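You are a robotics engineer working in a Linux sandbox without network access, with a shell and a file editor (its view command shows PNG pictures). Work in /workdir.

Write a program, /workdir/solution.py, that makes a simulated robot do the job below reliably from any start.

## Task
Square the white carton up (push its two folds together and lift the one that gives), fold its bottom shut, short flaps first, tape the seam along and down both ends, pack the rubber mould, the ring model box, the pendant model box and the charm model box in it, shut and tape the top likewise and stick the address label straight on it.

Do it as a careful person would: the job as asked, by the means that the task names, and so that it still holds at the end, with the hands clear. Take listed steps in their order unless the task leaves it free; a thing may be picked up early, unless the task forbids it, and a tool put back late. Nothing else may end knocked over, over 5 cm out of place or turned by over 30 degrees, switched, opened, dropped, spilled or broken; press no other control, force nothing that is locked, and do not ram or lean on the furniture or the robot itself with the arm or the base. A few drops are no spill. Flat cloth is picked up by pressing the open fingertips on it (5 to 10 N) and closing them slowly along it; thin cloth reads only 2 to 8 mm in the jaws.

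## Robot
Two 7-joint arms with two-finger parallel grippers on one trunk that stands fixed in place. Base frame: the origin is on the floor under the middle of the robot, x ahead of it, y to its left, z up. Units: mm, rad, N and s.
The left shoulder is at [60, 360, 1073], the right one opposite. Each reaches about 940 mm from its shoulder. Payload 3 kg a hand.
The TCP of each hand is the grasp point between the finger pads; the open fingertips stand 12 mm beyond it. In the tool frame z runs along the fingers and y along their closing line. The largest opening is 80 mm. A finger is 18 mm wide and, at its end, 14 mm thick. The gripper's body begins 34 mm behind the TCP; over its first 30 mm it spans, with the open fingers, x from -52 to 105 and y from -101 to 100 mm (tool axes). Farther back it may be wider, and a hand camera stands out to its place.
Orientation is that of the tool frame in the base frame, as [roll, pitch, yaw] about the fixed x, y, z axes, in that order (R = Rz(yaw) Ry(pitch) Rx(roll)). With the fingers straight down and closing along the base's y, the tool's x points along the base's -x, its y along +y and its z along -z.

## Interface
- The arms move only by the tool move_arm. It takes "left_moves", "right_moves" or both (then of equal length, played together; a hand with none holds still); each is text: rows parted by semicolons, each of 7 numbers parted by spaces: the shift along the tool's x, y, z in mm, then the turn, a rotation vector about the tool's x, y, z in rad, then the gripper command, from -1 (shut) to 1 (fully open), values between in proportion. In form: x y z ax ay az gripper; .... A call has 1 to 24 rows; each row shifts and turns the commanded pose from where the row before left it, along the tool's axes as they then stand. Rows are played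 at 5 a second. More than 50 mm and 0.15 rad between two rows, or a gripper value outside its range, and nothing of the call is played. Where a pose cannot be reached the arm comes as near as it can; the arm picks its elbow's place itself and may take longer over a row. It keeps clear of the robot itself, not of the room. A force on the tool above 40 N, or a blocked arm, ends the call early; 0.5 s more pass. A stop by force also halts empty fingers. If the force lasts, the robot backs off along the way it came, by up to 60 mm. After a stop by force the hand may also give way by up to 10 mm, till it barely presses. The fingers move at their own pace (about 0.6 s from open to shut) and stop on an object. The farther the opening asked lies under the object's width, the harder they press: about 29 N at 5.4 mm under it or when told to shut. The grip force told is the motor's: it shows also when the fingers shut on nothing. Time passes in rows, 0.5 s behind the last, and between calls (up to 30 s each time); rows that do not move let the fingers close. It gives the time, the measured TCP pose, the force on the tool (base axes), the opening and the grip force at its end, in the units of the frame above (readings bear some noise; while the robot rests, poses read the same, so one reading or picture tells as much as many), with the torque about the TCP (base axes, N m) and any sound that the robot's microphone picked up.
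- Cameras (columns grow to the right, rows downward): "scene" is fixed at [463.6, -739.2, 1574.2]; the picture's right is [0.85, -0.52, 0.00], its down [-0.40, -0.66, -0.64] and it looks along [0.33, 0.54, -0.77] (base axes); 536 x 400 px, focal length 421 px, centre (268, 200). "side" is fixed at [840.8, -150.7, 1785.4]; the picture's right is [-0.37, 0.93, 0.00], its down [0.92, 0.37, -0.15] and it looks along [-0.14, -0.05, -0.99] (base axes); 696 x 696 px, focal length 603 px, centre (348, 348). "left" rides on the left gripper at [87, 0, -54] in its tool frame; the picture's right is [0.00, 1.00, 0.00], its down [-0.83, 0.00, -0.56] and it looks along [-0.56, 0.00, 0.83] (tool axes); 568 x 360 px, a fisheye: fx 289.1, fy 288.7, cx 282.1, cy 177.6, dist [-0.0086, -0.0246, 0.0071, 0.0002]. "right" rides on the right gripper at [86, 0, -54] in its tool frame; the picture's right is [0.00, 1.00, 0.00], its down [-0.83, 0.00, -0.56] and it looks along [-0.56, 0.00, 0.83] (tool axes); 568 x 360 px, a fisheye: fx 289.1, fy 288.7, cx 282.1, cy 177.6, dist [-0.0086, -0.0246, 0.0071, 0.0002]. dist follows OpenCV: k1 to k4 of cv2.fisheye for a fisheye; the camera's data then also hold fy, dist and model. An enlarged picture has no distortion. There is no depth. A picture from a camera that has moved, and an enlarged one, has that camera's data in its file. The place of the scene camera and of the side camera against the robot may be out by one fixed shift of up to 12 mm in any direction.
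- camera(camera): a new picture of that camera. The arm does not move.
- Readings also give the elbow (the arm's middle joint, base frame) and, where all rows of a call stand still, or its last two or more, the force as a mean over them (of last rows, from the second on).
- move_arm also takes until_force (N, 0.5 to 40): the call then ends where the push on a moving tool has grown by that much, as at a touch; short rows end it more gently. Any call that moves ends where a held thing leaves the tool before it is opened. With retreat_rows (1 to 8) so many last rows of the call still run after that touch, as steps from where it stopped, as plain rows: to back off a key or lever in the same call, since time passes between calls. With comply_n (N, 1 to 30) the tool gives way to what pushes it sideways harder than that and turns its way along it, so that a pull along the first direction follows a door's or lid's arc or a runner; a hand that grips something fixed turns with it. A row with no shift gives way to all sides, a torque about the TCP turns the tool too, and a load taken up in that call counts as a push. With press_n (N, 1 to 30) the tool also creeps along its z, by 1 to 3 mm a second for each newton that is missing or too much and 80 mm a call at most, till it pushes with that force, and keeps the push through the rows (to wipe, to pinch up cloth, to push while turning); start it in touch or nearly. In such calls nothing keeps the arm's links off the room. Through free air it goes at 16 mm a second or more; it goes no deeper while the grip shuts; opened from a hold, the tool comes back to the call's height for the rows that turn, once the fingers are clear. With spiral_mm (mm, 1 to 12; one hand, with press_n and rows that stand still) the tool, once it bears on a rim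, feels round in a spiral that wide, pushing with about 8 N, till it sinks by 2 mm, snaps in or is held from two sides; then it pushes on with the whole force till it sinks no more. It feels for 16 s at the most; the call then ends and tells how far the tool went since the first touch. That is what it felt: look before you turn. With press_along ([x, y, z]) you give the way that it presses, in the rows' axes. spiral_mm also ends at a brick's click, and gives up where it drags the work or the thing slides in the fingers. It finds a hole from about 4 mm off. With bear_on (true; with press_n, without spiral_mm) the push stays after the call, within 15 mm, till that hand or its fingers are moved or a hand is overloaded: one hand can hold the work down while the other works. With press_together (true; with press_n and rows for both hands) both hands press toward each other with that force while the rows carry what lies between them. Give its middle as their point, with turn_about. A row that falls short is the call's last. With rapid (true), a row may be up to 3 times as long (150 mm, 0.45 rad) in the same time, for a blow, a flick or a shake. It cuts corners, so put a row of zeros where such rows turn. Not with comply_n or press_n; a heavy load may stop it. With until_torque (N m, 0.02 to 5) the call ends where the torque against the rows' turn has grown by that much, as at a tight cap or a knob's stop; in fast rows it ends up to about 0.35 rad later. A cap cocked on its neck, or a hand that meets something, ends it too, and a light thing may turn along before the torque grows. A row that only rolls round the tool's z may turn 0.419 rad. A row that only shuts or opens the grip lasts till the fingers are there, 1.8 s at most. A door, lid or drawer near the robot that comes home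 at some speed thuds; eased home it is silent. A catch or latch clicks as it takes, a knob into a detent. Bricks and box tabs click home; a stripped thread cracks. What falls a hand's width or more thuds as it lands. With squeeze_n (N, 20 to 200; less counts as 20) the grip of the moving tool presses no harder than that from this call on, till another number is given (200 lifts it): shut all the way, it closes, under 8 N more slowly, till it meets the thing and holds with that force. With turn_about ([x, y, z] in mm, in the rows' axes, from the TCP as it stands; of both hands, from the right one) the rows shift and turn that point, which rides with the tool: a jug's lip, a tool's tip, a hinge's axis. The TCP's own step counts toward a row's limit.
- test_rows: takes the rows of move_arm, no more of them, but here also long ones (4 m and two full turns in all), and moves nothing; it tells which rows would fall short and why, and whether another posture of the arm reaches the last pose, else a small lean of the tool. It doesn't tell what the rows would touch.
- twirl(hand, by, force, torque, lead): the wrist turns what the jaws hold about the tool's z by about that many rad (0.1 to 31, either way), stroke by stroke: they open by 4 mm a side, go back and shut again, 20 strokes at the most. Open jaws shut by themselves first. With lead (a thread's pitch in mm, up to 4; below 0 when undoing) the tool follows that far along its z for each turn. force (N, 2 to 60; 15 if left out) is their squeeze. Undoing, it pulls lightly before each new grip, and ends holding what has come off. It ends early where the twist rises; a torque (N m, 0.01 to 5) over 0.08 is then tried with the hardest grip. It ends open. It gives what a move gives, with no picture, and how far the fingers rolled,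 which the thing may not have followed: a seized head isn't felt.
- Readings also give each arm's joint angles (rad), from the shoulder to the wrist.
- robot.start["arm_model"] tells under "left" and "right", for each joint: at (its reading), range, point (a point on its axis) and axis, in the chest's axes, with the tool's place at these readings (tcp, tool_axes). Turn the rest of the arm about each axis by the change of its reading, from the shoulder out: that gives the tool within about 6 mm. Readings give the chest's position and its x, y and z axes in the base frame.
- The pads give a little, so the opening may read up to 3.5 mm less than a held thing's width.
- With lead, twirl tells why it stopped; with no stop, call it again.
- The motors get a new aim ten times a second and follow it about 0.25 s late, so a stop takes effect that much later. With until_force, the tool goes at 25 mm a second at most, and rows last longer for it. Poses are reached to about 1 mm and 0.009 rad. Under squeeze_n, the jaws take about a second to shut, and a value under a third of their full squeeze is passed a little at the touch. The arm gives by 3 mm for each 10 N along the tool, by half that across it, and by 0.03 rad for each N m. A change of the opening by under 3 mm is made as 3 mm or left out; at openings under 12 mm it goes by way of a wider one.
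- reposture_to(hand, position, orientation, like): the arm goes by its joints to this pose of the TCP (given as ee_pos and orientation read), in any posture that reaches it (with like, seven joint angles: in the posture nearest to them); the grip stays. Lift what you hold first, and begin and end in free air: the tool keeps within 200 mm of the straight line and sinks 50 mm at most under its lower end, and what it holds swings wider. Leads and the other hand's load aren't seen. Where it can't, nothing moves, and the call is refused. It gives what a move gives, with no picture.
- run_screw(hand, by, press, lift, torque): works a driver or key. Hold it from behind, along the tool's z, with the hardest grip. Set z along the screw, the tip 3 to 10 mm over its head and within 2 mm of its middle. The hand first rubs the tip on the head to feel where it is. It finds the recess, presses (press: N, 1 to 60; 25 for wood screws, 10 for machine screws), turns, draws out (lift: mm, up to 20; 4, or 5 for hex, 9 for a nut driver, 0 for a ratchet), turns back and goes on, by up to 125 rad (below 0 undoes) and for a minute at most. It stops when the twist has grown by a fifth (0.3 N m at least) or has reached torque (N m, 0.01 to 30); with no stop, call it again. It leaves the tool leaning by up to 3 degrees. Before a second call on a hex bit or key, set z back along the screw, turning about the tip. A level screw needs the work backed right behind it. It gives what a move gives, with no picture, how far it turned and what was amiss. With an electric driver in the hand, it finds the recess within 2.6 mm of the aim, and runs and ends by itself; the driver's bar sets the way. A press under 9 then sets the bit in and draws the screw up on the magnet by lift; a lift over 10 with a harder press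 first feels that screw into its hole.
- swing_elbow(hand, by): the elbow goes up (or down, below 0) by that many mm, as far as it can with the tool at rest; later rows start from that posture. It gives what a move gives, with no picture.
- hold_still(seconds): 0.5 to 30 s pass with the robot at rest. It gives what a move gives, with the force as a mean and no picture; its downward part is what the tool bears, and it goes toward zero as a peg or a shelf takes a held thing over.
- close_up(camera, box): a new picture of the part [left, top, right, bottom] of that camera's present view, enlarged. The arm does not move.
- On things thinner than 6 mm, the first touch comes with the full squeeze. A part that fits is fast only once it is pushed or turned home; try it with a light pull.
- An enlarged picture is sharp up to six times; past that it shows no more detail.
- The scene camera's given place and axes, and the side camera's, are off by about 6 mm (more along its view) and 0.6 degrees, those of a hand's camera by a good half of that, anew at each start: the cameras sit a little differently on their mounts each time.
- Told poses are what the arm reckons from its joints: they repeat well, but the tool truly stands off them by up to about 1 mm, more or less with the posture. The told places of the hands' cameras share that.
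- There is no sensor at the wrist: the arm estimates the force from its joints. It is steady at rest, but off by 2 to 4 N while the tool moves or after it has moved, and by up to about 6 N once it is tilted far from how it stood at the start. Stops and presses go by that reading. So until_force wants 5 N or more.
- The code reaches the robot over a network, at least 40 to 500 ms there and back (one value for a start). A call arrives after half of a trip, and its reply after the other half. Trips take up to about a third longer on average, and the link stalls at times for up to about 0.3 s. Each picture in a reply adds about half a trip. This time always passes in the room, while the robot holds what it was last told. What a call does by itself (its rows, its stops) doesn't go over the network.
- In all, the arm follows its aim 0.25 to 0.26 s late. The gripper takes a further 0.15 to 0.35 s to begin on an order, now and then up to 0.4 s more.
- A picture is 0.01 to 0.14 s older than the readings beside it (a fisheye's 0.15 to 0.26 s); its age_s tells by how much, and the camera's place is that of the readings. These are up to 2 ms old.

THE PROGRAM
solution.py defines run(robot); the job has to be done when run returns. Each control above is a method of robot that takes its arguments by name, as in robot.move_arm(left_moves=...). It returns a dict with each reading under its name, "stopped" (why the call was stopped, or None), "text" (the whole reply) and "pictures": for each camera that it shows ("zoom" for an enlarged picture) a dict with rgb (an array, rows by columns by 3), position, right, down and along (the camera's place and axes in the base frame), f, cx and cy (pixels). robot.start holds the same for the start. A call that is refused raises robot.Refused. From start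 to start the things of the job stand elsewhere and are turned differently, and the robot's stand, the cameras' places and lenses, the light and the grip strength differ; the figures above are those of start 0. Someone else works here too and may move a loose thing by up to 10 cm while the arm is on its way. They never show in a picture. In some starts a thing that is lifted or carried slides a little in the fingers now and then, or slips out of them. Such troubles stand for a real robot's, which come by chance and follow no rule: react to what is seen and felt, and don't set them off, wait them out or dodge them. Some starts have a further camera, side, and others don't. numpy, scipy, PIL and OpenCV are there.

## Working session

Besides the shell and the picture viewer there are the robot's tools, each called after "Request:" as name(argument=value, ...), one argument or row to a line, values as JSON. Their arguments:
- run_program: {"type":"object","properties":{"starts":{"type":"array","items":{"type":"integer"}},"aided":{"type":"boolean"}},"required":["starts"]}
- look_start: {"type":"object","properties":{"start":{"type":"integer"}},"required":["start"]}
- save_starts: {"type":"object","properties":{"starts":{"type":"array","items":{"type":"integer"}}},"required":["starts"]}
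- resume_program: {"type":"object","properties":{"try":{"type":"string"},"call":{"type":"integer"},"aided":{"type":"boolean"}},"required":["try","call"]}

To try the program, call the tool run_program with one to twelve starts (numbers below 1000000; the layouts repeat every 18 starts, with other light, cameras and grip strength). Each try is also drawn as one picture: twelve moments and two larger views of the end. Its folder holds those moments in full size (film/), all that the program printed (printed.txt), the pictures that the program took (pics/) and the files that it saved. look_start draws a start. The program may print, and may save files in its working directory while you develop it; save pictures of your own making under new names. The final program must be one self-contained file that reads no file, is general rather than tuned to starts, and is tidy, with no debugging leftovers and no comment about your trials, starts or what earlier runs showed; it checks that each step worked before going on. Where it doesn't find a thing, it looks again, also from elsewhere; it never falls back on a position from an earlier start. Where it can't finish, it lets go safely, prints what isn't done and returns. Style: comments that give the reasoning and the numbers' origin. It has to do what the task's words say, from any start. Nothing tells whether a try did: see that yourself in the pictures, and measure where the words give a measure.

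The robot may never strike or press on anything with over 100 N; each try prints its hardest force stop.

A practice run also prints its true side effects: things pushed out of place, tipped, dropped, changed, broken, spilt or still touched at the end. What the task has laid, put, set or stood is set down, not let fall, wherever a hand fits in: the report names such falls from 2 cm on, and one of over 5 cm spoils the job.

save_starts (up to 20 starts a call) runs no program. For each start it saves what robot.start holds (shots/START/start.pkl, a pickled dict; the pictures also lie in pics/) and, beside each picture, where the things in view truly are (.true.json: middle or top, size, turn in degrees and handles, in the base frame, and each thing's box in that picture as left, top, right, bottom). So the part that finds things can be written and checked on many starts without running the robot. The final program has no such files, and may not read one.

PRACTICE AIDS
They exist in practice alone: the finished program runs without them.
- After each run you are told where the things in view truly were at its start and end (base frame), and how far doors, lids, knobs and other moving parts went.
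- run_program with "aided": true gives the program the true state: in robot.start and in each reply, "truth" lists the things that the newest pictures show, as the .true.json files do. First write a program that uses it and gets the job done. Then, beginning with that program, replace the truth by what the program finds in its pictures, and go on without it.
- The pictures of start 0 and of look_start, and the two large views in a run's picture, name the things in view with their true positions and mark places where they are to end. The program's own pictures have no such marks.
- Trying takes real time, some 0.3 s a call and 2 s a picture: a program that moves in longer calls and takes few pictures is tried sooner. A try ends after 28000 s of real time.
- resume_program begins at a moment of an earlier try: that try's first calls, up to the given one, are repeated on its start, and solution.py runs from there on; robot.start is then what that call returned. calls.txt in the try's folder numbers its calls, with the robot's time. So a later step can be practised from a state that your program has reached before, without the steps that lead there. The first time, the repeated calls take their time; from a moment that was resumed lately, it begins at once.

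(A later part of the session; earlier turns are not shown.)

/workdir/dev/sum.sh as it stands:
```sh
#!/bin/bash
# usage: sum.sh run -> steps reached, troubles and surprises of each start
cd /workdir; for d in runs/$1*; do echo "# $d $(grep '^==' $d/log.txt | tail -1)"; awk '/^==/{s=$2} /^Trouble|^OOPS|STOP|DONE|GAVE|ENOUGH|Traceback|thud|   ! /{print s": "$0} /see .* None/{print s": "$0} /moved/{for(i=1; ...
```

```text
truly, at the start (base frame, mm): white carton middle [669.0, -246.0, 742.0], turned -101.0 degrees; rubber mould middle [746.0, 132.0, 750.0], turned 62.0 degrees; white carton inside top [628.0, -238.0, 818.0], turned -101.0 degrees; ring model box middle [506.0, -6.0, 758.0], turned -138.0 degrees; pendant model box middle [529.0, 130.0, 755.0], turned 177.0 degrees; charm model box middle [598.0, -23.0, 755.0], turned 115.0 degrees; address label middle [750.0, 8.0, 815.0], turned -99.0 degrees; white carton back bottom flap middle [556.0, -376.0, 751.0], turned to 0.0 degrees (shut 90.0, open 0.0); white carton back wall middle [641.0, -393.0, 751.0], turned to 178.0 degrees (shut 90.0, open 0.0); white carton front bottom flap middle [585.0, -229.0, 742.0], turned to 0.0 degrees (shut 90.0, open 0.0); white carton left bottom flap middle [594.0, -200.0, 748.0], turned to 0.0 degrees (shut 90.0, open 0.0); label feeder middle [776.0, 4.0, 777.0], turned -99.0 degrees; white carton left wall middle [675.0, -216.0, 748.0], turned to 2.0 degrees (shut 90.0, open 0.0); white carton back top flap middle [725.0, -409.0, 751.0], turned to 0.0 degrees (shut 90.0, open 0.0); white carton front top flap middle [754.0, -262.0, 742.0], turned to 0.0 degrees (shut 90.0, open 0.0); white carton left top flap middle [756.0, -232.0, 748.0], turned to 0.0 degrees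 (shut 90.0, open 0.0)
truly, at the end (base frame, mm): white carton middle [669.0, -246.0, 742.0], turned -101.0 degrees; rubber mould middle [746.0, 132.0, 750.0], turned 62.0 degrees; white carton inside top [628.0, -238.0, 818.0], turned -101.0 degrees; ring model box middle [506.0, -6.0, 758.0], turned -138.0 degrees; pendant model box middle [529.0, 130.0, 755.0], turned 177.0 degrees; charm model box middle [598.0, -23.0, 755.0], turned 115.0 degrees; address label middle [750.0, 8.0, 815.0], turned -99.0 degrees; white carton back wall middle [641.0, -393.0, 751.0], turned to 178.0 degrees (shut 90.0, open 0.0); white carton back bottom flap middle [556.0, -376.0, 751.0], turned to 0.0 degrees (shut 90.0, open 0.0); red tape gun middle [703.0, -630.0, 769.0], turned 16.0 degrees; white carton back top flap middle [725.0, -409.0, 751.0], turned to 0.0 degrees (shut 90.0, open 0.0)
truly, parts that move: white carton back bottom flap turns from 90 (shut) to 0 (open) degrees: 0 at the start, 0 to 0 on the way, 0 at the end; white carton back wall turns from 90 (shut) to 0 (open) degrees: 178 at the start, 178 to 178 on the way, 178 at the end; white carton front bottom flap turns from 90 (shut) to 0 (open) degrees: 0 at the start, 0 to 0 on the way, 0 at the end; white carton left bottom flap turns from 90 (shut) to 0 (open) degrees: 0 at the start, 0 to 0 on the way, 0 at the end; white carton left wall turns from 90 (shut) to 0 (open) degrees: 2 at the start, 2 to 2 on the way, 2 at the end; white carton back top flap turns from 90 (shut) to 0 (open) degrees: 0 at the start, 0 to 0 on the way, 0 at the end; white carton front top flap turns from 90 (shut) to 0 (open) degrees: 0 at the start, 0 to 0 on the way, 0 at the end; white carton left top flap turns from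 90 (shut) to 0 (open) degrees: 0 at the start, 0 to 0 on the way, 0 at the end

start 8: the program ran to its end; ended at 619 s after 308 calls; force stops 0; side effects: none; picture: runs/091_start8/film.png
truly, at the start (base frame, mm): white carton middle [574.0, -265.0, 742.0], turned -105.0 degrees; rubber mould middle [511.0, -22.0, 750.0], turned -22.0 degrees; white carton inside top [533.0, -254.0, 818.0], turned -105.0 degrees; ring model box middle [541.0, 145.0, 758.0], turned -176.0 degrees; pendant model box middle [446.0, 103.0, 755.0], turned -177.0 degrees; charm model box middle [692.0, 109.0, 755.0], turned 31.0 degrees; address label middle [702.0, -20.0, 815.0], turned -111.0 degrees; white carton back wall middle [534.0, -410.0, 751.0], turned to 178.0 degrees (shut 90.0, open 0.0); white carton back bottom flap middle [451.0, -387.0, 751.0], turned to 0.0 degrees (shut 90.0, open 0.0); white carton back top flap middle [618.0, -432.0, 751.0], turned to 0.0 degrees (shut 90.0, open 0.0); white carton front bottom flap middle [490.0, -243.0, 742.0], turned to 0.0 degrees (shut 90.0, open 0.0); white carton left wall middle [581.0, -236.0, 748.0], turned to 2.0 degrees (shut 90.0, open 0.0); white carton left bottom flap middle [502.0, -214.0, 748.0], turned to 0.0 degrees (shut 90.0, open 0.0); white carton front top flap middle [657.0, -288.0, 742.0], turned to 0.0 degrees (shut 90.0, open 0.0); white carton left top flap middle [661.0, -258.0, 748.0], turned to 0.0 degrees (shut 90.0, open 0.0); label feeder middle [726.0, -29.0, 777.0], turned -111.0 degrees
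truly, at the end (base frame, mm): white carton middle [408.0, -44.0, 2.0], turned -29.0 degrees; rubber mould middle [781.0, 191.0, 750.0], turned -22.0 degrees; ring model box middle [664.0, 210.0, 758.0], turned -176.0 degrees; pendant model box middle [800.0, 94.0, 755.0], turned -87.0 degrees; charm model box middle [692.0, 109.0, 755.0], turned 31.0 degrees; address label middle [702.0, -20.0, 815.0], turned -111.0 degrees; covering rubber slab middle [625.0, 500.0, 745.0], turned -90.0 degrees; covering rubber slab middle [730.0, 500.0, 745.0], turned -90.0 degrees
truly, parts that move: white carton back wall turns from 90 (shut) to 0 (open) degrees: 178 at the start, 80.9 to 178 on the way, 95.5 at the end; white carton back bottom flap turns from 90 (shut) to 0 (open) degrees: 0 at the start, 0 to 0 on the way, 0 at the end; white carton back top flap turns from 90 (shut) to 0 (open) degrees: 0 at the start, -8.7 to 0 on the way, -8.7 at the end; white carton front bottom flap turns from 90 (shut) to 0 (open) degrees: 0 at the start, -0.1 to 0.1 on the way, -0.1 at the end; white carton left wall turns from 90 (shut) to 0 (open) degrees: 2 at the start, 2 to 99.1 on the way, 84.5 at the end; white carton left bottom flap turns from 90 (shut) to 0 (open) degrees: 0 at the start, 0 to 110.5 on the way, 56.4 at the end; white carton front top flap turns from 90 (shut) to 0 (open) degrees: 0 at the start, 0 to 0 on the way, 0 at the end; white carton left top flap turns from 90 (shut) to 0 (open) degrees: 0 at the start, -0.1 to 1.7 on the way, 1.7 at the end

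start 9: the program ran to its end; ended at 743 s after 412 calls; force stops 1, the hardest at 40 N; side effects: none; picture: runs/091_start9/film.png
truly, at the start (base frame, mm): white carton middle [493.0, -248.0, 742.0], turned -88.0 degrees; rubber mould middle [432.0, -77.0, 750.0], turned 109.0 degrees; white carton inside top [451.0, -249.0, 818.0], turned -88.0 degrees; ring model box middle [503.0, 37.0, 758.0], turned -71.0 degrees; pendant model box middle [442.0, 172.0, 755.0], turned -127.0 degrees; charm model box middle [628.0, 43.0, 755.0], turned -95.0 degrees; address label middle [681.0, -118.0, 815.0], turned -117.0 degrees; white carton back top flap middle [584.0, -395.0, 751.0], turned to 0.0 degrees (shut 90.0, open 0.0); white carton right top flap middle [581.0, -425.0, 744.0], turned to -0.0 degrees (shut 90.0, open 0.0); white carton back wall middle [497.0, -398.0, 751.0], turned to 178.0 degrees (shut 90.0, open 0.0); white carton front top flap middle [579.0, -245.0, 742.0], turned to 0.0 degrees (shut 90.0, open 0.0); white carton right wall middle [498.0, -428.0, 744.0], turned to 2.0 degrees (shut 90.0, open 0.0); white carton left top flap middle [574.0, -215.0, 748.0], turned to 0.0 degrees (shut 90.0, open 0.0); white carton left wall middle [492.0, -218.0, 748.0], turned to 2.0 degrees (shut 90.0, open 0.0); white carton back bottom flap middle [411.0, -401.0, 751.0], turned to 0.0 degrees (shut 90.0, open 0.0); white carton right bottom flap middle [416.0, -431.0, 744.0], turned to -0.0 degrees (shut 90.0, open 0.0)
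truly, at the end (base frame, mm): white carton middle [497.0, -73.0, 864.0], turned 12.0 degrees; rubber mould middle [582.0, 190.0, 750.0], turned 109.0 degrees; white carton inside top [480.0, 2.0, 906.0], turned 12.0 degrees; ring model box middle [703.0, 191.0, 758.0], turned -72.0 degrees; pendant model box middle [442.0, 172.0, 755.0], turned -127.0 degrees; charm model box middle [628.0, 43.0, 755.0], turned -95.0 degrees; address label middle [681.0, -118.0, 815.0], turned -117.0 degrees; white carton back bottom flap middle [473.0, 55.0, 942.0], turned to 38.6 degrees (shut 90.0, open 0.0); red tape gun middle [644.0, -678.0, 769.0], turned 5.0 degrees; white carton back wall middle [468.0, 78.0, 864.0], turned to 91.8 degrees (shut 90.0, open 0.0)
truly, parts that move: white carton back top flap turns from 90 (shut) to 0 (open) degrees: 0 at the start, -0.3 to 0.9 on the way, 0 at the end; white carton right top flap turns from 90 (shut) to 0 (open) degrees: -0 at the start, -0 to -0 on the way, -0 at the end; white carton back wall turns from 90 (shut) to 0 (open) degrees: 178 at the start, 81.9 to 178 on the way, 91.8 at the end; white carton front top flap turns from 90 (shut) to 0 (open) degrees: 0 at the start, 0 to 6 on the way, 2 at the end; white carton right wall turns from 90 (shut) to 0 (open) degrees: 2 at the start, 2 to 98.1 on the way, 88.2 at the end; white carton left top flap turns from 90 (shut) to 0 (open) degrees: 0 at the start, 0 to 0 on the way, 0 at the end; white carton left wall turns from 90 (shut) to 0 (open) degrees: 2 at the start, 2 to 98.1 on the way, 88.2 at the end; white carton back bottom flap turns from 90 (shut) to 0 (open) degrees: 0 at the start, -1.5 to 90.3 on the way, 38.6 at the end

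start 12: the program did not end by itself; ended at 44 s after 37 calls; force stops 0; side effects: none; picture: runs/091_start12/film.png
truly, at the start (base frame, mm): white carton middle [692.0, -215.0, 742.0], turned -100.0 degrees; rubber mould middle [679.0, 213.0, 750.0], turned -100.0 degrees; white carton inside top [651.0, -208.0, 818.0], turned -100.0 degrees; ring model box middle [583.0, 108.0, 758.0], turned -157.0 degrees; pendant model box middle [572.0, 256.0, 755.0], turned 173.0 degrees; charm model box middle [625.0, -21.0, 755.0], turned -6.0 degrees; address label middle [688.0, 95.0, 815.0], turned -96.0 degrees; white carton back bottom flap middle [581.0, -348.0, 751.0], turned to 0.0 degrees (shut 90.0, open 0.0); label feeder middle [714.0, 93.0, 777.0], turned -96.0 degrees; white carton right bottom flap middle [580.0, -378.0, 744.0], turned to -0.0 degrees (shut 90.0, open 0.0); white carton front bottom flap middle [607.0, -201.0, 742.0], turned to 0.0 degrees (shut 90.0, open 0.0); white carton left bottom flap middle [616.0, -172.0, 748.0], turned to 0.0 degrees (shut 90.0, open 0.0); white carton back wall middle [666.0, -363.0, 751.0], turned to 178.0 degrees (shut 90.0, open 0.0); white carton right wall middle [661.0, -393.0, 744.0], turned to 2.0 degrees (shut 90.0, open 0.0); white carton left wall middle [698.0, -186.0, 748.0], turned to 2.0 degrees (shut 90.0, open 0.0); white carton back top flap middle [751.0, -378.0, 751.0], turned to 0.0 degrees (shut 90.0, open 0.0)
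truly, at the end (base frame, mm): rubber mould middle [679.0, 213.0, 750.0], turned -100.0 degrees; white carton inside top [651.0, -208.0, 818.0], turned -100.0 degrees; ring model box middle [583.0, 108.0, 758.0], turned -157.0 degrees; pendant model box middle [572.0, 256.0, 755.0], turned 173.0 degrees; charm model box middle [625.0, -21.0, 755.0], turned -6.0 degrees; address label middle [688.0, 95.0, 815.0], turned -96.0 degrees; white carton right wall middle [661.0, -393.0, 744.0], turned to 2.0 degrees (shut 90.0, open 0.0); white carton back wall middle [666.0, -363.0, 751.0], turned to 178.0 degrees (shut 90.0, open 0.0); white carton right bottom flap middle [580.0, -378.0, 744.0], turned to -0.0 degrees (shut 90.0, open 0.0); white carton back bottom flap middle [581.0, -348.0, 751.0], turned to 0.0 degrees (shut 90.0, open 0.0); red tape gun middle [786.0, -537.0, 769.0], turned 6.0 degrees; white carton right top flap middle [742.0, -407.0, 744.0], turned to -0.0 degrees (shut 90.0, open 0.0); white carton back top flap middle [751.0, -378.0, 751.0], turned to 0.0 degrees (shut 90.0, open 0.0)
truly, parts that move: white carton back bottom flap turns from 90 (shut) to 0 (open) degrees: 0 at the start, 0 to 0 on the way, 0 at the end; white carton right bottom flap turns from 90 (shut) to 0 (open) degrees: -0 at the start, -0 to -0 on the way, -0 at the end; white carton front bottom flap turns from 90 (shut) to 0 (open) degrees: 0 at the start, 0 to 0 on the way, 0 at the end; white carton left bottom flap turns from 90 (shut) to 0 (open) degrees: 0 at the start, 0 to 0 on the way, 0 at the end; white carton back wall turns from 90 (shut) to 0 (open) degrees: 178 at the start, 178 to 178 on the way, 178 at the end; white carton right wall turns from 90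 (shut) to 0 (open) degrees: 2 at the start, 2 to 2 on the way, 2 at the end; white carton left wall turns from 90 (shut) to 0 (open) degrees: 2 at the start, 2 to 2 on the way, 2 at the end; white carton back top flap turns from 90 (shut) to 0 (open) degrees: 0 at the start, 0 to 0 on the way, 0 at the end

start 13: the program did not end by itself; ended at 46 s after 38 calls; force stops 0; side effects: none; picture: runs/091_start13/film.png
truly, at the start (base frame, mm): white carton middle [541.0, -111.0, 742.0], turned -96.0 degrees; rubber mould middle [510.0, 80.0, 750.0], turned 19.0 degrees; white carton inside top [500.0, -107.0, 818.0], turned -96.0 degrees; ring model box middle [417.0, 76.0, 758.0], turned 2.0 degrees; pendant model box middle [506.0, 281.0, 755.0], turned 59.0 degrees; charm model box middle [623.0, 258.0, 755.0], turned -105.0 degrees; address label middle [719.0, 113.0, 815.0], turned -61.0 degrees; white carton left wall middle [544.0, -81.0, 748.0], turned to 2.0 degrees (shut 90.0, open 0.0); white carton back wall middle [526.0, -261.0, 751.0], turned to 178.0 degrees (shut 90.0, open 0.0); white carton front top flap middle [627.0, -120.0, 742.0], turned to 0.0 degrees (shut 90.0, open 0.0); white carton left top flap middle [626.0, -90.0, 748.0], turned to 0.0 degrees (shut 90.0, open 0.0); white carton back top flap middle [612.0, -269.0, 751.0], turned to 0.0 degrees (shut 90.0, open 0.0); white carton front bottom flap middle [456.0, -103.0, 742.0], turned to 0.0 degrees (shut 90.0, open 0.0); white carton left bottom flap middle [462.0, -73.0, 748.0], turned to 0.0 degrees (shut 90.0, open 0.0); white carton back bottom flap middle [440.0, -252.0, 751.0], turned to 0.0 degrees (shut 90.0, open 0.0); white carton right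 wall middle [523.0, -291.0, 744.0], turned to 2.0 degrees (shut 90.0, open 0.0)
truly, at the end (base frame, mm): white carton middle [541.0, -111.0, 742.0], turned -96.0 degrees; rubber mould middle [510.0, 80.0, 750.0], turned 19.0 degrees; white carton inside top [500.0, -107.0, 818.0], turned -96.0 degrees; ring model box middle [417.0, 76.0, 758.0], turned 2.0 degrees; pendant model box middle [506.0, 281.0, 755.0], turned 59.0 degrees; charm model box middle [623.0, 258.0, 755.0], turned -105.0 degrees; address label middle [719.0, 113.0, 815.0], turned -61.0 degrees; red tape gun middle [680.0, -521.0, 769.0], turned -9.0 degrees; white carton right top flap middle [605.0, -299.0, 744.0], turned to -0.0 degrees (shut 90.0, open 0.0); white carton back top flap middle [612.0, -269.0, 751.0], turned to 0.0 degrees (shut 90.0, open 0.0)
truly, parts that move: white carton left wall turns from 90 (shut) to 0 (open) degrees: 2 at the start, 2 to 2 on the way, 2 at the end; white carton back wall turns from 90 (shut) to 0 (open) degrees: 178 at the start, 178 to 178 on the way, 178 at the end; white carton front top flap turns from 90 (shut) to 0 (open) degrees: 0 at the start, 0 to 0 on the way, 0 at the end; white carton left top flap turns from 90 (shut) to 0 (open) degrees: 0 at the start, 0 to 0 on the way, 0 at the end; white carton back top flap turns from 90 (shut) to 0 (open) degrees: 0 at the start, 0 to 0 on the way, 0 at the end; white carton front bottom flap turns from 90 (shut) to 0 (open) degrees: 0 at the start, 0 to 0 on the way, 0 at the end; white carton left bottom flap turns from 90 (shut) to 0 (open) degrees: 0 at the start, 0 to 0 on the way, 0 at the end; white carton back bottom flap turns from 90 (shut) to 0 (open) degrees: 0 at the start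, 0 to 0 on the way, 0 at the end

start 14: the program did not end by itself; ended at 45 s after 37 calls; force stops 0; side effects: none; picture: runs/091_start14/film.png
truly, at the start (base frame, mm): white carton middle [534.0, -145.0, 742.0], turned -23.0 degrees; rubber mould middle [559.0, 93.0, 750.0], turned 115.0 degrees; white carton inside top [518.0, -184.0, 818.0], turned -23.0 degrees; ring model box middle [446.0, 104.0, 758.0], turned 145.0 degrees; pendant model box middle [629.0, 267.0, 755.0], turned -126.0 degrees; charm model box middle [509.0, 232.0, 755.0], turned 178.0 degrees; address label middle [728.0, 75.0, 815.0], turned -103.0 degrees; white carton back wall middle [672.0, -204.0, 751.0], turned to 178.0 degrees (shut 90.0, open 0.0); white carton back bottom flap middle [638.0, -284.0, 751.0], turned to 0.0 degrees (shut 90.0, open 0.0); white carton back top flap middle [706.0, -125.0, 751.0], turned to 0.0 degrees (shut 90.0, open 0.0); white carton front bottom flap middle [500.0, -224.0, 742.0], turned to 0.0 degrees (shut 90.0, open 0.0); white carton left wall middle [507.0, -133.0, 748.0], turned to 2.0 degrees (shut 90.0, open 0.0); carton leaflet middle [913.0, -317.0, 873.0], turned -90.0 degrees; white carton left bottom flap middle [474.0, -209.0, 748.0], turned to 0.0 degrees (shut 90.0, open 0.0); white carton front top flap middle [568.0, -66.0, 742.0], turned to 0.0 degrees (shut 90.0, open 0.0); white carton left top flap middle [539.0, -57.0, 748.0], turned to 0.0 degrees (shut 90.0, open 0.0)
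truly, at the end (base frame, mm): rubber mould middle [559.0, 93.0, 750.0], turned 115.0 degrees; white carton inside top [518.0, -184.0, 818.0], turned -23.0 degrees; ring model box middle [446.0, 104.0, 758.0], turned 145.0 degrees; pendant model box middle [629.0, 267.0, 755.0], turned -126.0 degrees; charm model box middle [509.0, 232.0, 755.0], turned 178.0 degrees; address label middle [728.0, 75.0, 815.0], turned -103.0 degrees; red tape gun middle [603.0, -606.0, 769.0], turned 23.0 degrees; white carton back bottom flap middle [638.0, -284.0, 751.0], turned to 0.0 degrees (shut 90.0, open 0.0)
truly, parts that move: white carton back wall turns from 90 (shut) to 0 (open) degrees: 178 at the start, 178 to 178 on the way, 178 at the end; white carton back bottom flap turns from 90 (shut) to 0 (open) degrees: 0 at the start, 0 to 0 on the way, 0 at the end; white carton back top flap turns from 90 (shut) to 0 (open) degrees: 0 at the start, 0 to 0 on the way, 0 at the end; white carton front bottom flap turns from 90 (shut) to 0 (open) degrees: 0 at the start, 0 to 0 on the way, 0 at the end; white carton left wall turns from 90 (shut) to 0 (open) degrees: 2 at the start, 2 to 2 on the way, 2 at the end; white carton left bottom flap turns from 90 (shut) to 0 (open) degrees: 0 at the start, 0 to 0 on the way, 0 at the end; white carton front top flap turns from 90 (shut) to 0 (open) degrees: 0 at the start, 0 to 0 on the way, 0 at the end; white carton left top flap turns from 90 (shut) to 0 (open) degrees: 0 at the start, 0 to 0 on the way, 0 at the end

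start 15: the program ran to its end; ended at 1957 s after 974 calls; force stops 0; side effects: none; picture: runs/091_start15/film.png
truly, at the start (base frame, mm): white carton middle [738.0, -282.0, 742.0], turned -111.0 degrees; rubber mould middle [703.0, -53.0, 750.0], turned -41.0 degrees; white carton inside top [699.0, -267.0, 818.0], turned -111.0 degrees; ring model box middle [623.0, 55.0, 758.0], turned 133.0 degrees; pendant model box middle [736.0, 79.0, 755.0], turned 118.0 degrees; charm model box middle [681.0, 209.0, 755.0], turned -141.0 degrees; address label middle [856.0, 33.0, 815.0], turned -87.0 degrees; white carton back bottom flap middle [604.0, -391.0, 751.0], turned to 0.0 degrees (shut 90.0, open 0.0); white carton front bottom flap middle [658.0, -251.0, 742.0], turned to 0.0 degrees (shut 90.0, open 0.0); white carton left bottom flap middle [672.0, -224.0, 748.0], turned to 0.0 degrees (shut 90.0, open 0.0); white carton right bottom flap middle [597.0, -421.0, 744.0], turned to -0.0 degrees (shut 90.0, open 0.0); white carton back wall middle [685.0, -422.0, 751.0], turned to 178.0 degrees (shut 90.0, open 0.0); white carton left wall middle [749.0, -254.0, 748.0], turned to 2.0 degrees (shut 90.0, open 0.0); white carton right wall middle [674.0, -450.0, 744.0], turned to 2.0 degrees (shut 90.0, open 0.0); white carton back top flap middle [766.0, -453.0, 751.0], turned to 0.0 degrees (shut 90.0, open 0.0); white carton front top flap middle [819.0, -313.0, 742.0], turned to 0.0 degrees (shut 90.0, open 0.0)
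truly, at the end (base frame, mm): white carton middle [610.0, -198.0, 790.0], turned 121.0 degrees; rubber mould middle [712.0, -138.0, 754.0], turned 121.0 degrees; white carton inside top [676.0, -159.0, 748.0], turned 121.0 degrees; ring model box middle [639.0, -177.0, 762.0], turned -59.0 degrees; pendant model box middle [705.0, -141.0, 779.0], turned 30.0 degrees; charm model box middle [644.0, -177.0, 795.0], turned 31.0 degrees; address label middle [708.0, -138.0, 840.0], turned -149.0 degrees
truly, parts that move: white carton back bottom flap turns from 90 (shut) to 0 (open) degrees: 0 at the start, -1.5 to 90.3 on the way, 89.9 at the end; white carton front bottom flap turns from 90 (shut) to 0 (open) degrees: 0 at the start, -1.5 to 90.3 on the way, 89.9 at the end; white carton left bottom flap turns from 90 (shut) to 0 (open) degrees: 0 at the start, 0 to 107.9 on the way, 89.7 at the end; white carton right bottom flap turns from 90 (shut) to 0 (open) degrees: -0 at the start, -0 to 106.7 on the way, 89.7 at the end; white carton back wall turns from 90 (shut) to 0 (open) degrees: 178 at the start, 80.4 to 178 on the way, 91.1 at the end; white carton left wall turns from 90 (shut) to 0 (open) degrees: 2 at the start, 2 to 99.6 on the way, 88.9 at the end; white carton right wall turns from 90 (shut) to 0 (open) degrees: 2 at the start, 2 to 99.6 on the way, 88.9 at the end; white carton back top flap turns from 90 (shut) to 0 (open) degrees: 0 at the start, -1.6 to 90.3 on the way, 90.2 at the end

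start 16: the program ran to its end; ended at 956 s after 522 calls; force stops 0; side effects: none; picture: runs/091_start16/film.png
truly, at the start (base frame, mm): white carton middle [653.0, -147.0, 742.0], turned -98.0 degrees; rubber mould middle [626.0, 67.0, 750.0], turned -31.0 degrees; white carton inside top [611.0, -141.0, 818.0], turned -98.0 degrees; ring model box middle [531.0, 50.0, 758.0], turned -2.0 degrees; pendant model box middle [579.0, 242.0, 755.0], turned 57.0 degrees; charm model box middle [487.0, 177.0, 755.0], turned 126.0 degrees; address label middle [744.0, 157.0, 815.0], turned -95.0 degrees; white carton back bottom flap middle [546.0, -284.0, 751.0], turned to 0.0 degrees (shut 90.0, open 0.0); white carton front bottom flap middle [568.0, -135.0, 742.0], turned to 0.0 degrees (shut 90.0, open 0.0); white carton left bottom flap middle [576.0, -106.0, 748.0], turned to 0.0 degrees (shut 90.0, open 0.0); white carton right bottom flap middle [546.0, -314.0, 744.0], turned to -0.0 degrees (shut 90.0, open 0.0); white carton back wall middle [632.0, -296.0, 751.0], turned to 178.0 degrees (shut 90.0, open 0.0); white carton left wall middle [657.0, -118.0, 748.0], turned to 2.0 degrees (shut 90.0, open 0.0); white carton right wall middle [628.0, -326.0, 744.0], turned to 2.0 degrees (shut 90.0, open 0.0); white carton back top flap middle [717.0, -308.0, 751.0], turned to 0.0 degrees (shut 90.0, open 0.0); white carton front top flap middle [739.0, -160.0, 742.0], turned to 0.0 degrees (shut 90.0, open 0.0)
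truly, at the end (base frame, mm): white carton middle [673.0, -161.0, 864.0], turned 1.0 degrees; rubber mould middle [626.0, 67.0, 750.0], turned -31.0 degrees; white carton inside top [672.0, -84.0, 906.0], turned 1.0 degrees; ring model box middle [531.0, 50.0, 758.0], turned -2.0 degrees; pendant model box middle [579.0, 242.0, 755.0], turned 57.0 degrees; charm model box middle [487.0, 177.0, 755.0], turned 126.0 degrees; address label middle [744.0, 157.0, 815.0], turned -95.0 degrees; white carton left bottom flap middle [605.0, -86.0, 908.0], turned to 90.0 degrees (shut 90.0, open 0.0); white carton front bottom flap middle [672.0, -122.0, 912.0], turned to 90.2 degrees (shut 90.0, open 0.0); white carton left wall middle [566.0, -85.0, 864.0], turned to 88.7 degrees (shut 90.0, open 0.0); white carton back bottom flap middle [674.0, -45.0, 912.0], turned to 90.3 degrees (shut 90.0, open 0.0); white carton right bottom flap middle [742.0, -82.0, 908.0], turned to 90.0 degrees (shut 90.0, open 0.0); white carton back wall middle [674.0, -7.0, 864.0], turned to 91.3 degrees (shut 90.0, open 0.0); white carton right wall middle [780.0, -82.0, 864.0], turned to 88.7 degrees (shut 90.0, open 0.0); white carton left top flap middle [566.0, -85.0, 782.0], turned to 0.0 degrees (shut 90.0, open 0.0); white carton front top flap middle [673.0, -160.0, 778.0], turned to 1.0 degrees (shut 90.0, open 0.0)
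truly, parts that move: white carton back bottom flap turns from 90 (shut) to 0 (open) degrees: 0 at the start, -1.5 to 90.3 on the way, 90.3 at the end; white carton front bottom flap turns from 90 (shut) to 0 (open) degrees: 0 at the start, -1.8 to 90.3 on the way, 90.2 at the end; white carton left bottom flap turns from 90 (shut) to 0 (open) degrees: 0 at the start, 0 to 104.4 on the way, 90 at the end; white carton right bottom flap turns from 90 (shut) to 0 (open) degrees: -0 at the start, -0 to 107.2 on the way, 90 at the end; white carton back wall turns from 90 (shut) to 0 (open) degrees: 178 at the start, 80.6 to 178 on the way, 91.3 at the end; white carton left wall turns from 90 (shut) to 0 (open) degrees: 2 at the start, 2 to 99.4 on the way, 88.7 at the end; white carton right wall turns from 90 (shut) to 0 (open) degrees: 2 at the start, 2 to 99.4 on the way, 88.7 at the end; white carton back top flap turns from 90 (shut) to 0 (open) degrees: 0 at the start, -14.8 to 1.4 on the way, -1.9 at the end

start 17: the program ran to its end; ended at 1681 s after 945 calls; force stops 0; side effects: none; picture: runs/091_start17/film.png
truly, at the start (base frame, mm): white carton middle [654.0, -116.0, 742.0], turned -85.0 degrees; rubber mould middle [621.0, 177.0, 750.0], turned -73.0 degrees; white carton inside top [612.0, -120.0, 818.0], turned -85.0 degrees; ring model box middle [472.0, 141.0, 758.0], turned -6.0 degrees; pendant model box middle [503.0, 363.0, 755.0], turned 83.0 degrees; charm model box middle [641.0, 387.0, 755.0], turned 125.0 degrees; address label middle [775.0, 150.0, 815.0], turned -86.0 degrees; white carton back wall middle [668.0, -265.0, 751.0], turned to 178.0 degrees (shut 90.0, open 0.0); white carton left wall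 middle [651.0, -86.0, 748.0], turned to 2.0 degrees (shut 90.0, open 0.0); white carton back bottom flap middle [582.0, -273.0, 751.0], turned to 0.0 degrees (shut 90.0, open 0.0); white carton front bottom flap middle [568.0, -124.0, 742.0], turned to 0.0 degrees (shut 90.0, open 0.0); white carton left bottom flap middle [569.0, -94.0, 748.0], turned to 0.0 degrees (shut 90.0, open 0.0); white carton left top flap middle [733.0, -78.0, 748.0], turned to 0.0 degrees (shut 90.0, open 0.0); white carton back top flap middle [754.0, -257.0, 751.0], turned to 0.0 degrees (shut 90.0, open 0.0); white carton front top flap middle [740.0, -108.0, 742.0], turned to 0.0 degrees (shut 90.0, open 0.0); label feeder middle [801.0, 152.0, 777.0], turned -86.0 degrees
truly, at the end (base frame, mm): white carton middle [632.0, -220.0, 790.0], turned 122.0 degrees; rubber mould middle [730.0, -158.0, 754.0], turned -58.0 degrees; ring model box middle [659.0, -197.0, 762.0], turned -58.0 degrees; pendant model box middle [724.0, -159.0, 779.0], turned -148.0 degrees; charm model box middle [662.0, -196.0, 795.0], turned 32.0 degrees; address label middle [724.0, -159.0, 840.0], turned -148.0 degrees
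truly, parts that move: white carton back wall turns from 90 (shut) to 0 (open) degrees: 178 at the start, 81.6 to 178 on the way, 91.1 at the end; white carton left wall turns from 90 (shut) to 0 (open) degrees: 2 at the start, 2 to 98.4 on the way, 88.9 at the end; white carton back bottom flap turns from 90 (shut) to 0 (open) degrees: 0 at the start, -1.5 to 90.3 on the way, 89.9 at the end; white carton front bottom flap turns from 90 (shut) to 0 (open) degrees: 0 at the start, -1.8 to 90.3 on the way, 89.9 at the end; white carton left bottom flap turns from 90 (shut) to 0 (open) degrees: 0 at the start, 0 to 109.5 on the way, 89.7 at the end; white carton left top flap turns from 90 (shut) to 0 (open) degrees: 0 at the start, 0 to 106.9 on the way, 89.8 at the end; white carton back top flap turns from 90 (shut) to 0 (open) degrees: 0 at the start, -1.5 to 90.3 on the way, 90.1 at the end; white carton front top flap turns from 90 (shut) to 0 (open) degrees: 0 at the start, -1.5 to 90.3 on the way, 90.1 at the end
```

```bash
cd /workdir && dev/sum.sh 091 2>&1 | cut -c1-260; for s in 19 12; do echo "-- $s"; tail -5 runs/091_start$s/printed.txt; tail -5 runs/091_start$s/log.txt; tail -4 runs/091_start$s/calls.txt | cut -c1-200; done
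```

```text
# runs/091_start12 == 0 find the things #0 t=0
# runs/091_start13 == 0 find the things #0 t=0
# runs/091_start14 == 0 find the things #0 t=0
# runs/091_start15 == 12 stick the label on #867 t=1772
6:   see rubber #488 [893.7 266.6 739.9] -129.6 moved 96.1 0.6 q80/4 true [892.0, 265.0, 750.0] -40.0
11: Trouble: the right arm cannot reach its work
11: OOPS #763 Trouble tape/travel
12: DONE #974 t=1957
# runs/091_start16 == 4 tape the bottom #226 t=411
4:   see carton #288 None  q53/25 sk88.6 [90. 90. 90. 90.] TRUE [703. -61. 864.] y29.0 sk[88.7] Kb90 fb90 lb90 rb90 
4: Trouble: the carton is not as expected
4: OOPS #288 Trouble tape/confirm/check
4:   see carton #296 None  q52/25 sk88.6 [90. 90. 90. 90.] TRUE [702.8 -61.  864. ] y29.0 sk[88.7] Kb90 Kt-4 fb90 lb90 rb90 
4:   see carton #316 [705.1 -68.  863.9] 24.5 moved 53.8 25.9 q70/25 sk93.0 [90. 90. 90. 90.] TRUE None y29.0 sk[88.7] fb90 lb90 
4:   see carton #316 [705.1 -68.  863.9] 24.5 moved 53.8 25.9 q70/25 sk93.0 [90. 90. 90. 90.] TRUE None y29.0 sk[88.7] fb90 lb90 
4: Trouble: the tape does not run along the seam and down both ends
4: OOPS #415 Trouble tape/check
4: Trouble: the tape does not run along the seam and down both ends
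4: OOPS #520 Trouble tape/check
4: ENOUGH
# runs/091_start17 == 12 stick the label on #833 t=1504
12: DONE #945 t=1680
# runs/091_start19 == 0 find the things #0 t=0
# runs/091_start22 == 12 stick the label on #747 t=1310
12: Trouble: the left arm cannot reach its work
12: OOPS #777 Trouble address/take_label/hover/travel
12: Trouble: the left arm cannot reach its work
12: OOPS #791 Trouble address/take_label/hover/travel
12: Trouble: the left arm cannot reach its work
12: OOPS #805 Trouble address/take_label/hover/travel
12: ENOUGH
# runs/091_start23 == 6 pack the rubber mould #444 t=774
5:   see carton #404 [580.9  -6.5 863.9] -2.5 moved 53.6 2.5 q73/25 sk98.7 [90. 90. 90. 90.] TRUE [578.2 -60.2 864. ] y-3.0 sk[88.4] Kb90 Kt4 fb90 lb9
5:   see carton #407 [579.9 -60.2 863.9] -2.2 moved 53.7 0.3 q93/3 sk88.5 [90. 90. 90. 90.] TRUE [578.2 -60.2 864. ] y-3.0 sk[88.4] Kb90 Kt4 fb90 lb90
6: Trouble: the hand does not get into the carton
6: OOPS #531 Trouble <lambda>/pack/check
6:    STOP stopped in row 22 (left hand): the force on the tool passed its limit at 40 N (the readings are from after the stop); the commanded pose is
6: Trouble: the hand does not get into the carton
6: OOPS #631 Trouble <lambda>/pack/check
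6: Trouble: the hand does not get into the carton
6: OOPS #713 Trouble <lambda>/pack/check
6: ENOUGH
# runs/091_start24 == 12 stick the label on #828 t=1601
4:    STOP stopped in row 6 (right hand): the held thing left the tool; the commanded pose is now the measured one
4: Trouble: stopped in row 6 (right hand): the held thing left the tool; the commanded pose is now the measured one
4: OOPS #304 Trouble tape/pick/shift/go/move
4:   see gun #316 [ 636.6 -678.7  740.3] 28.5 moved 21.0 4.6 q93/1 
12: DONE #934 t=1768
# runs/091_start8 == 2 stand the carton bottom up #160 t=339
2:    heard thud, thud
2:   see carton #182 None  q40/25 sk86.8 [-1. -1. 55. -3.] TRUE None y-29.0 sk[]  
2:   see carton #185 None  q38/25 sk86.8 [-1. -1. 55. -3.] TRUE None y-29.0 sk[]  
2:   see carton #202 None  q27/25 sk86.8 [-1. -1. 55. -3.] TRUE None y-29.0 sk[]  
2:   see carton #221 None  q27/25 sk86.8 [-1. -1. 55. -3.] TRUE None y-29.0 sk[]  
2: Trouble: the carton was not found
2: OOPS #221 Trouble stand_up/look_over/find
2:   see carton #228 None  q40/25 sk86.8 [-1. -1. 55. -3.] TRUE None y-29.0 sk[]  
2:   see carton #244 None  q28/25 sk86.8 [-1. -1. 55. -3.] TRUE None y-29.0 sk[]  
2:   see carton #263 None  q25/25 sk86.8 [-1. -1. 55. -3.] TRUE None y-29.0 sk[]  
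2: Trouble: the carton was not found
2: OOPS #263 Trouble review/find
2:   see carton #269 None  q40/25 sk86.8 [-1. -1. 55. -3.] TRUE None y-29.0 sk[]  
2:   see carton #288 None  q32/25 sk86.8 [-1. -1. 55. -3.] TRUE None y-29.0 sk[]  
# runs/091_start9 == 4 tape the bottom #270 t=537
4:    STOP stopped in row 1 (right hand): the force on the tool passed its limit at 40 N (the readings are from after the stop); the commanded pose is
4: Trouble: stopped in row 1 (right hand): the force on the tool passed its limit at 40 N (the readings are from after the stop); the commanded pose i
4: OOPS #281 Trouble tape/pick/grip/shift/go/move
4:   see charm #309 None  q43/9 true [628.0, 43.0, 755.0] -95.0
4:   see charm #327 None  q33/9 true [628.0, 43.0, 755.0] -95.0
4:   see charm #346 None  q31/9 true [628.0, 43.0, 755.0] -95.0
4: Trouble: the charm model box was not found
4: OOPS #346 Trouble review/find
4:   see charm #373 None  q46/9 true [628.0, 43.0, 755.0] -95.0
4:   see charm #391 None  q29/9 true [628.0, 43.0, 755.0] -95.0
4:   see charm #410 None  q50/9 true [628.0, 43.0, 755.0] -95.0
4: Trouble: the charm model box was not found
4: OOPS #410 Trouble review/find
4: ENOUGH
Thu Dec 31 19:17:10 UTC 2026
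-- 19
== 0 find the things #0 t=0
34 40.1 s reposture_to
35 41.8 s reposture_to
36 42.5 s move_arm
37 42.6 s camera
-- 12
== 0 find the things #0 t=0
34 41.5 s reposture_to
35 43.3 s reposture_to
36 44.1 s move_arm
37 44.2 s camera
```

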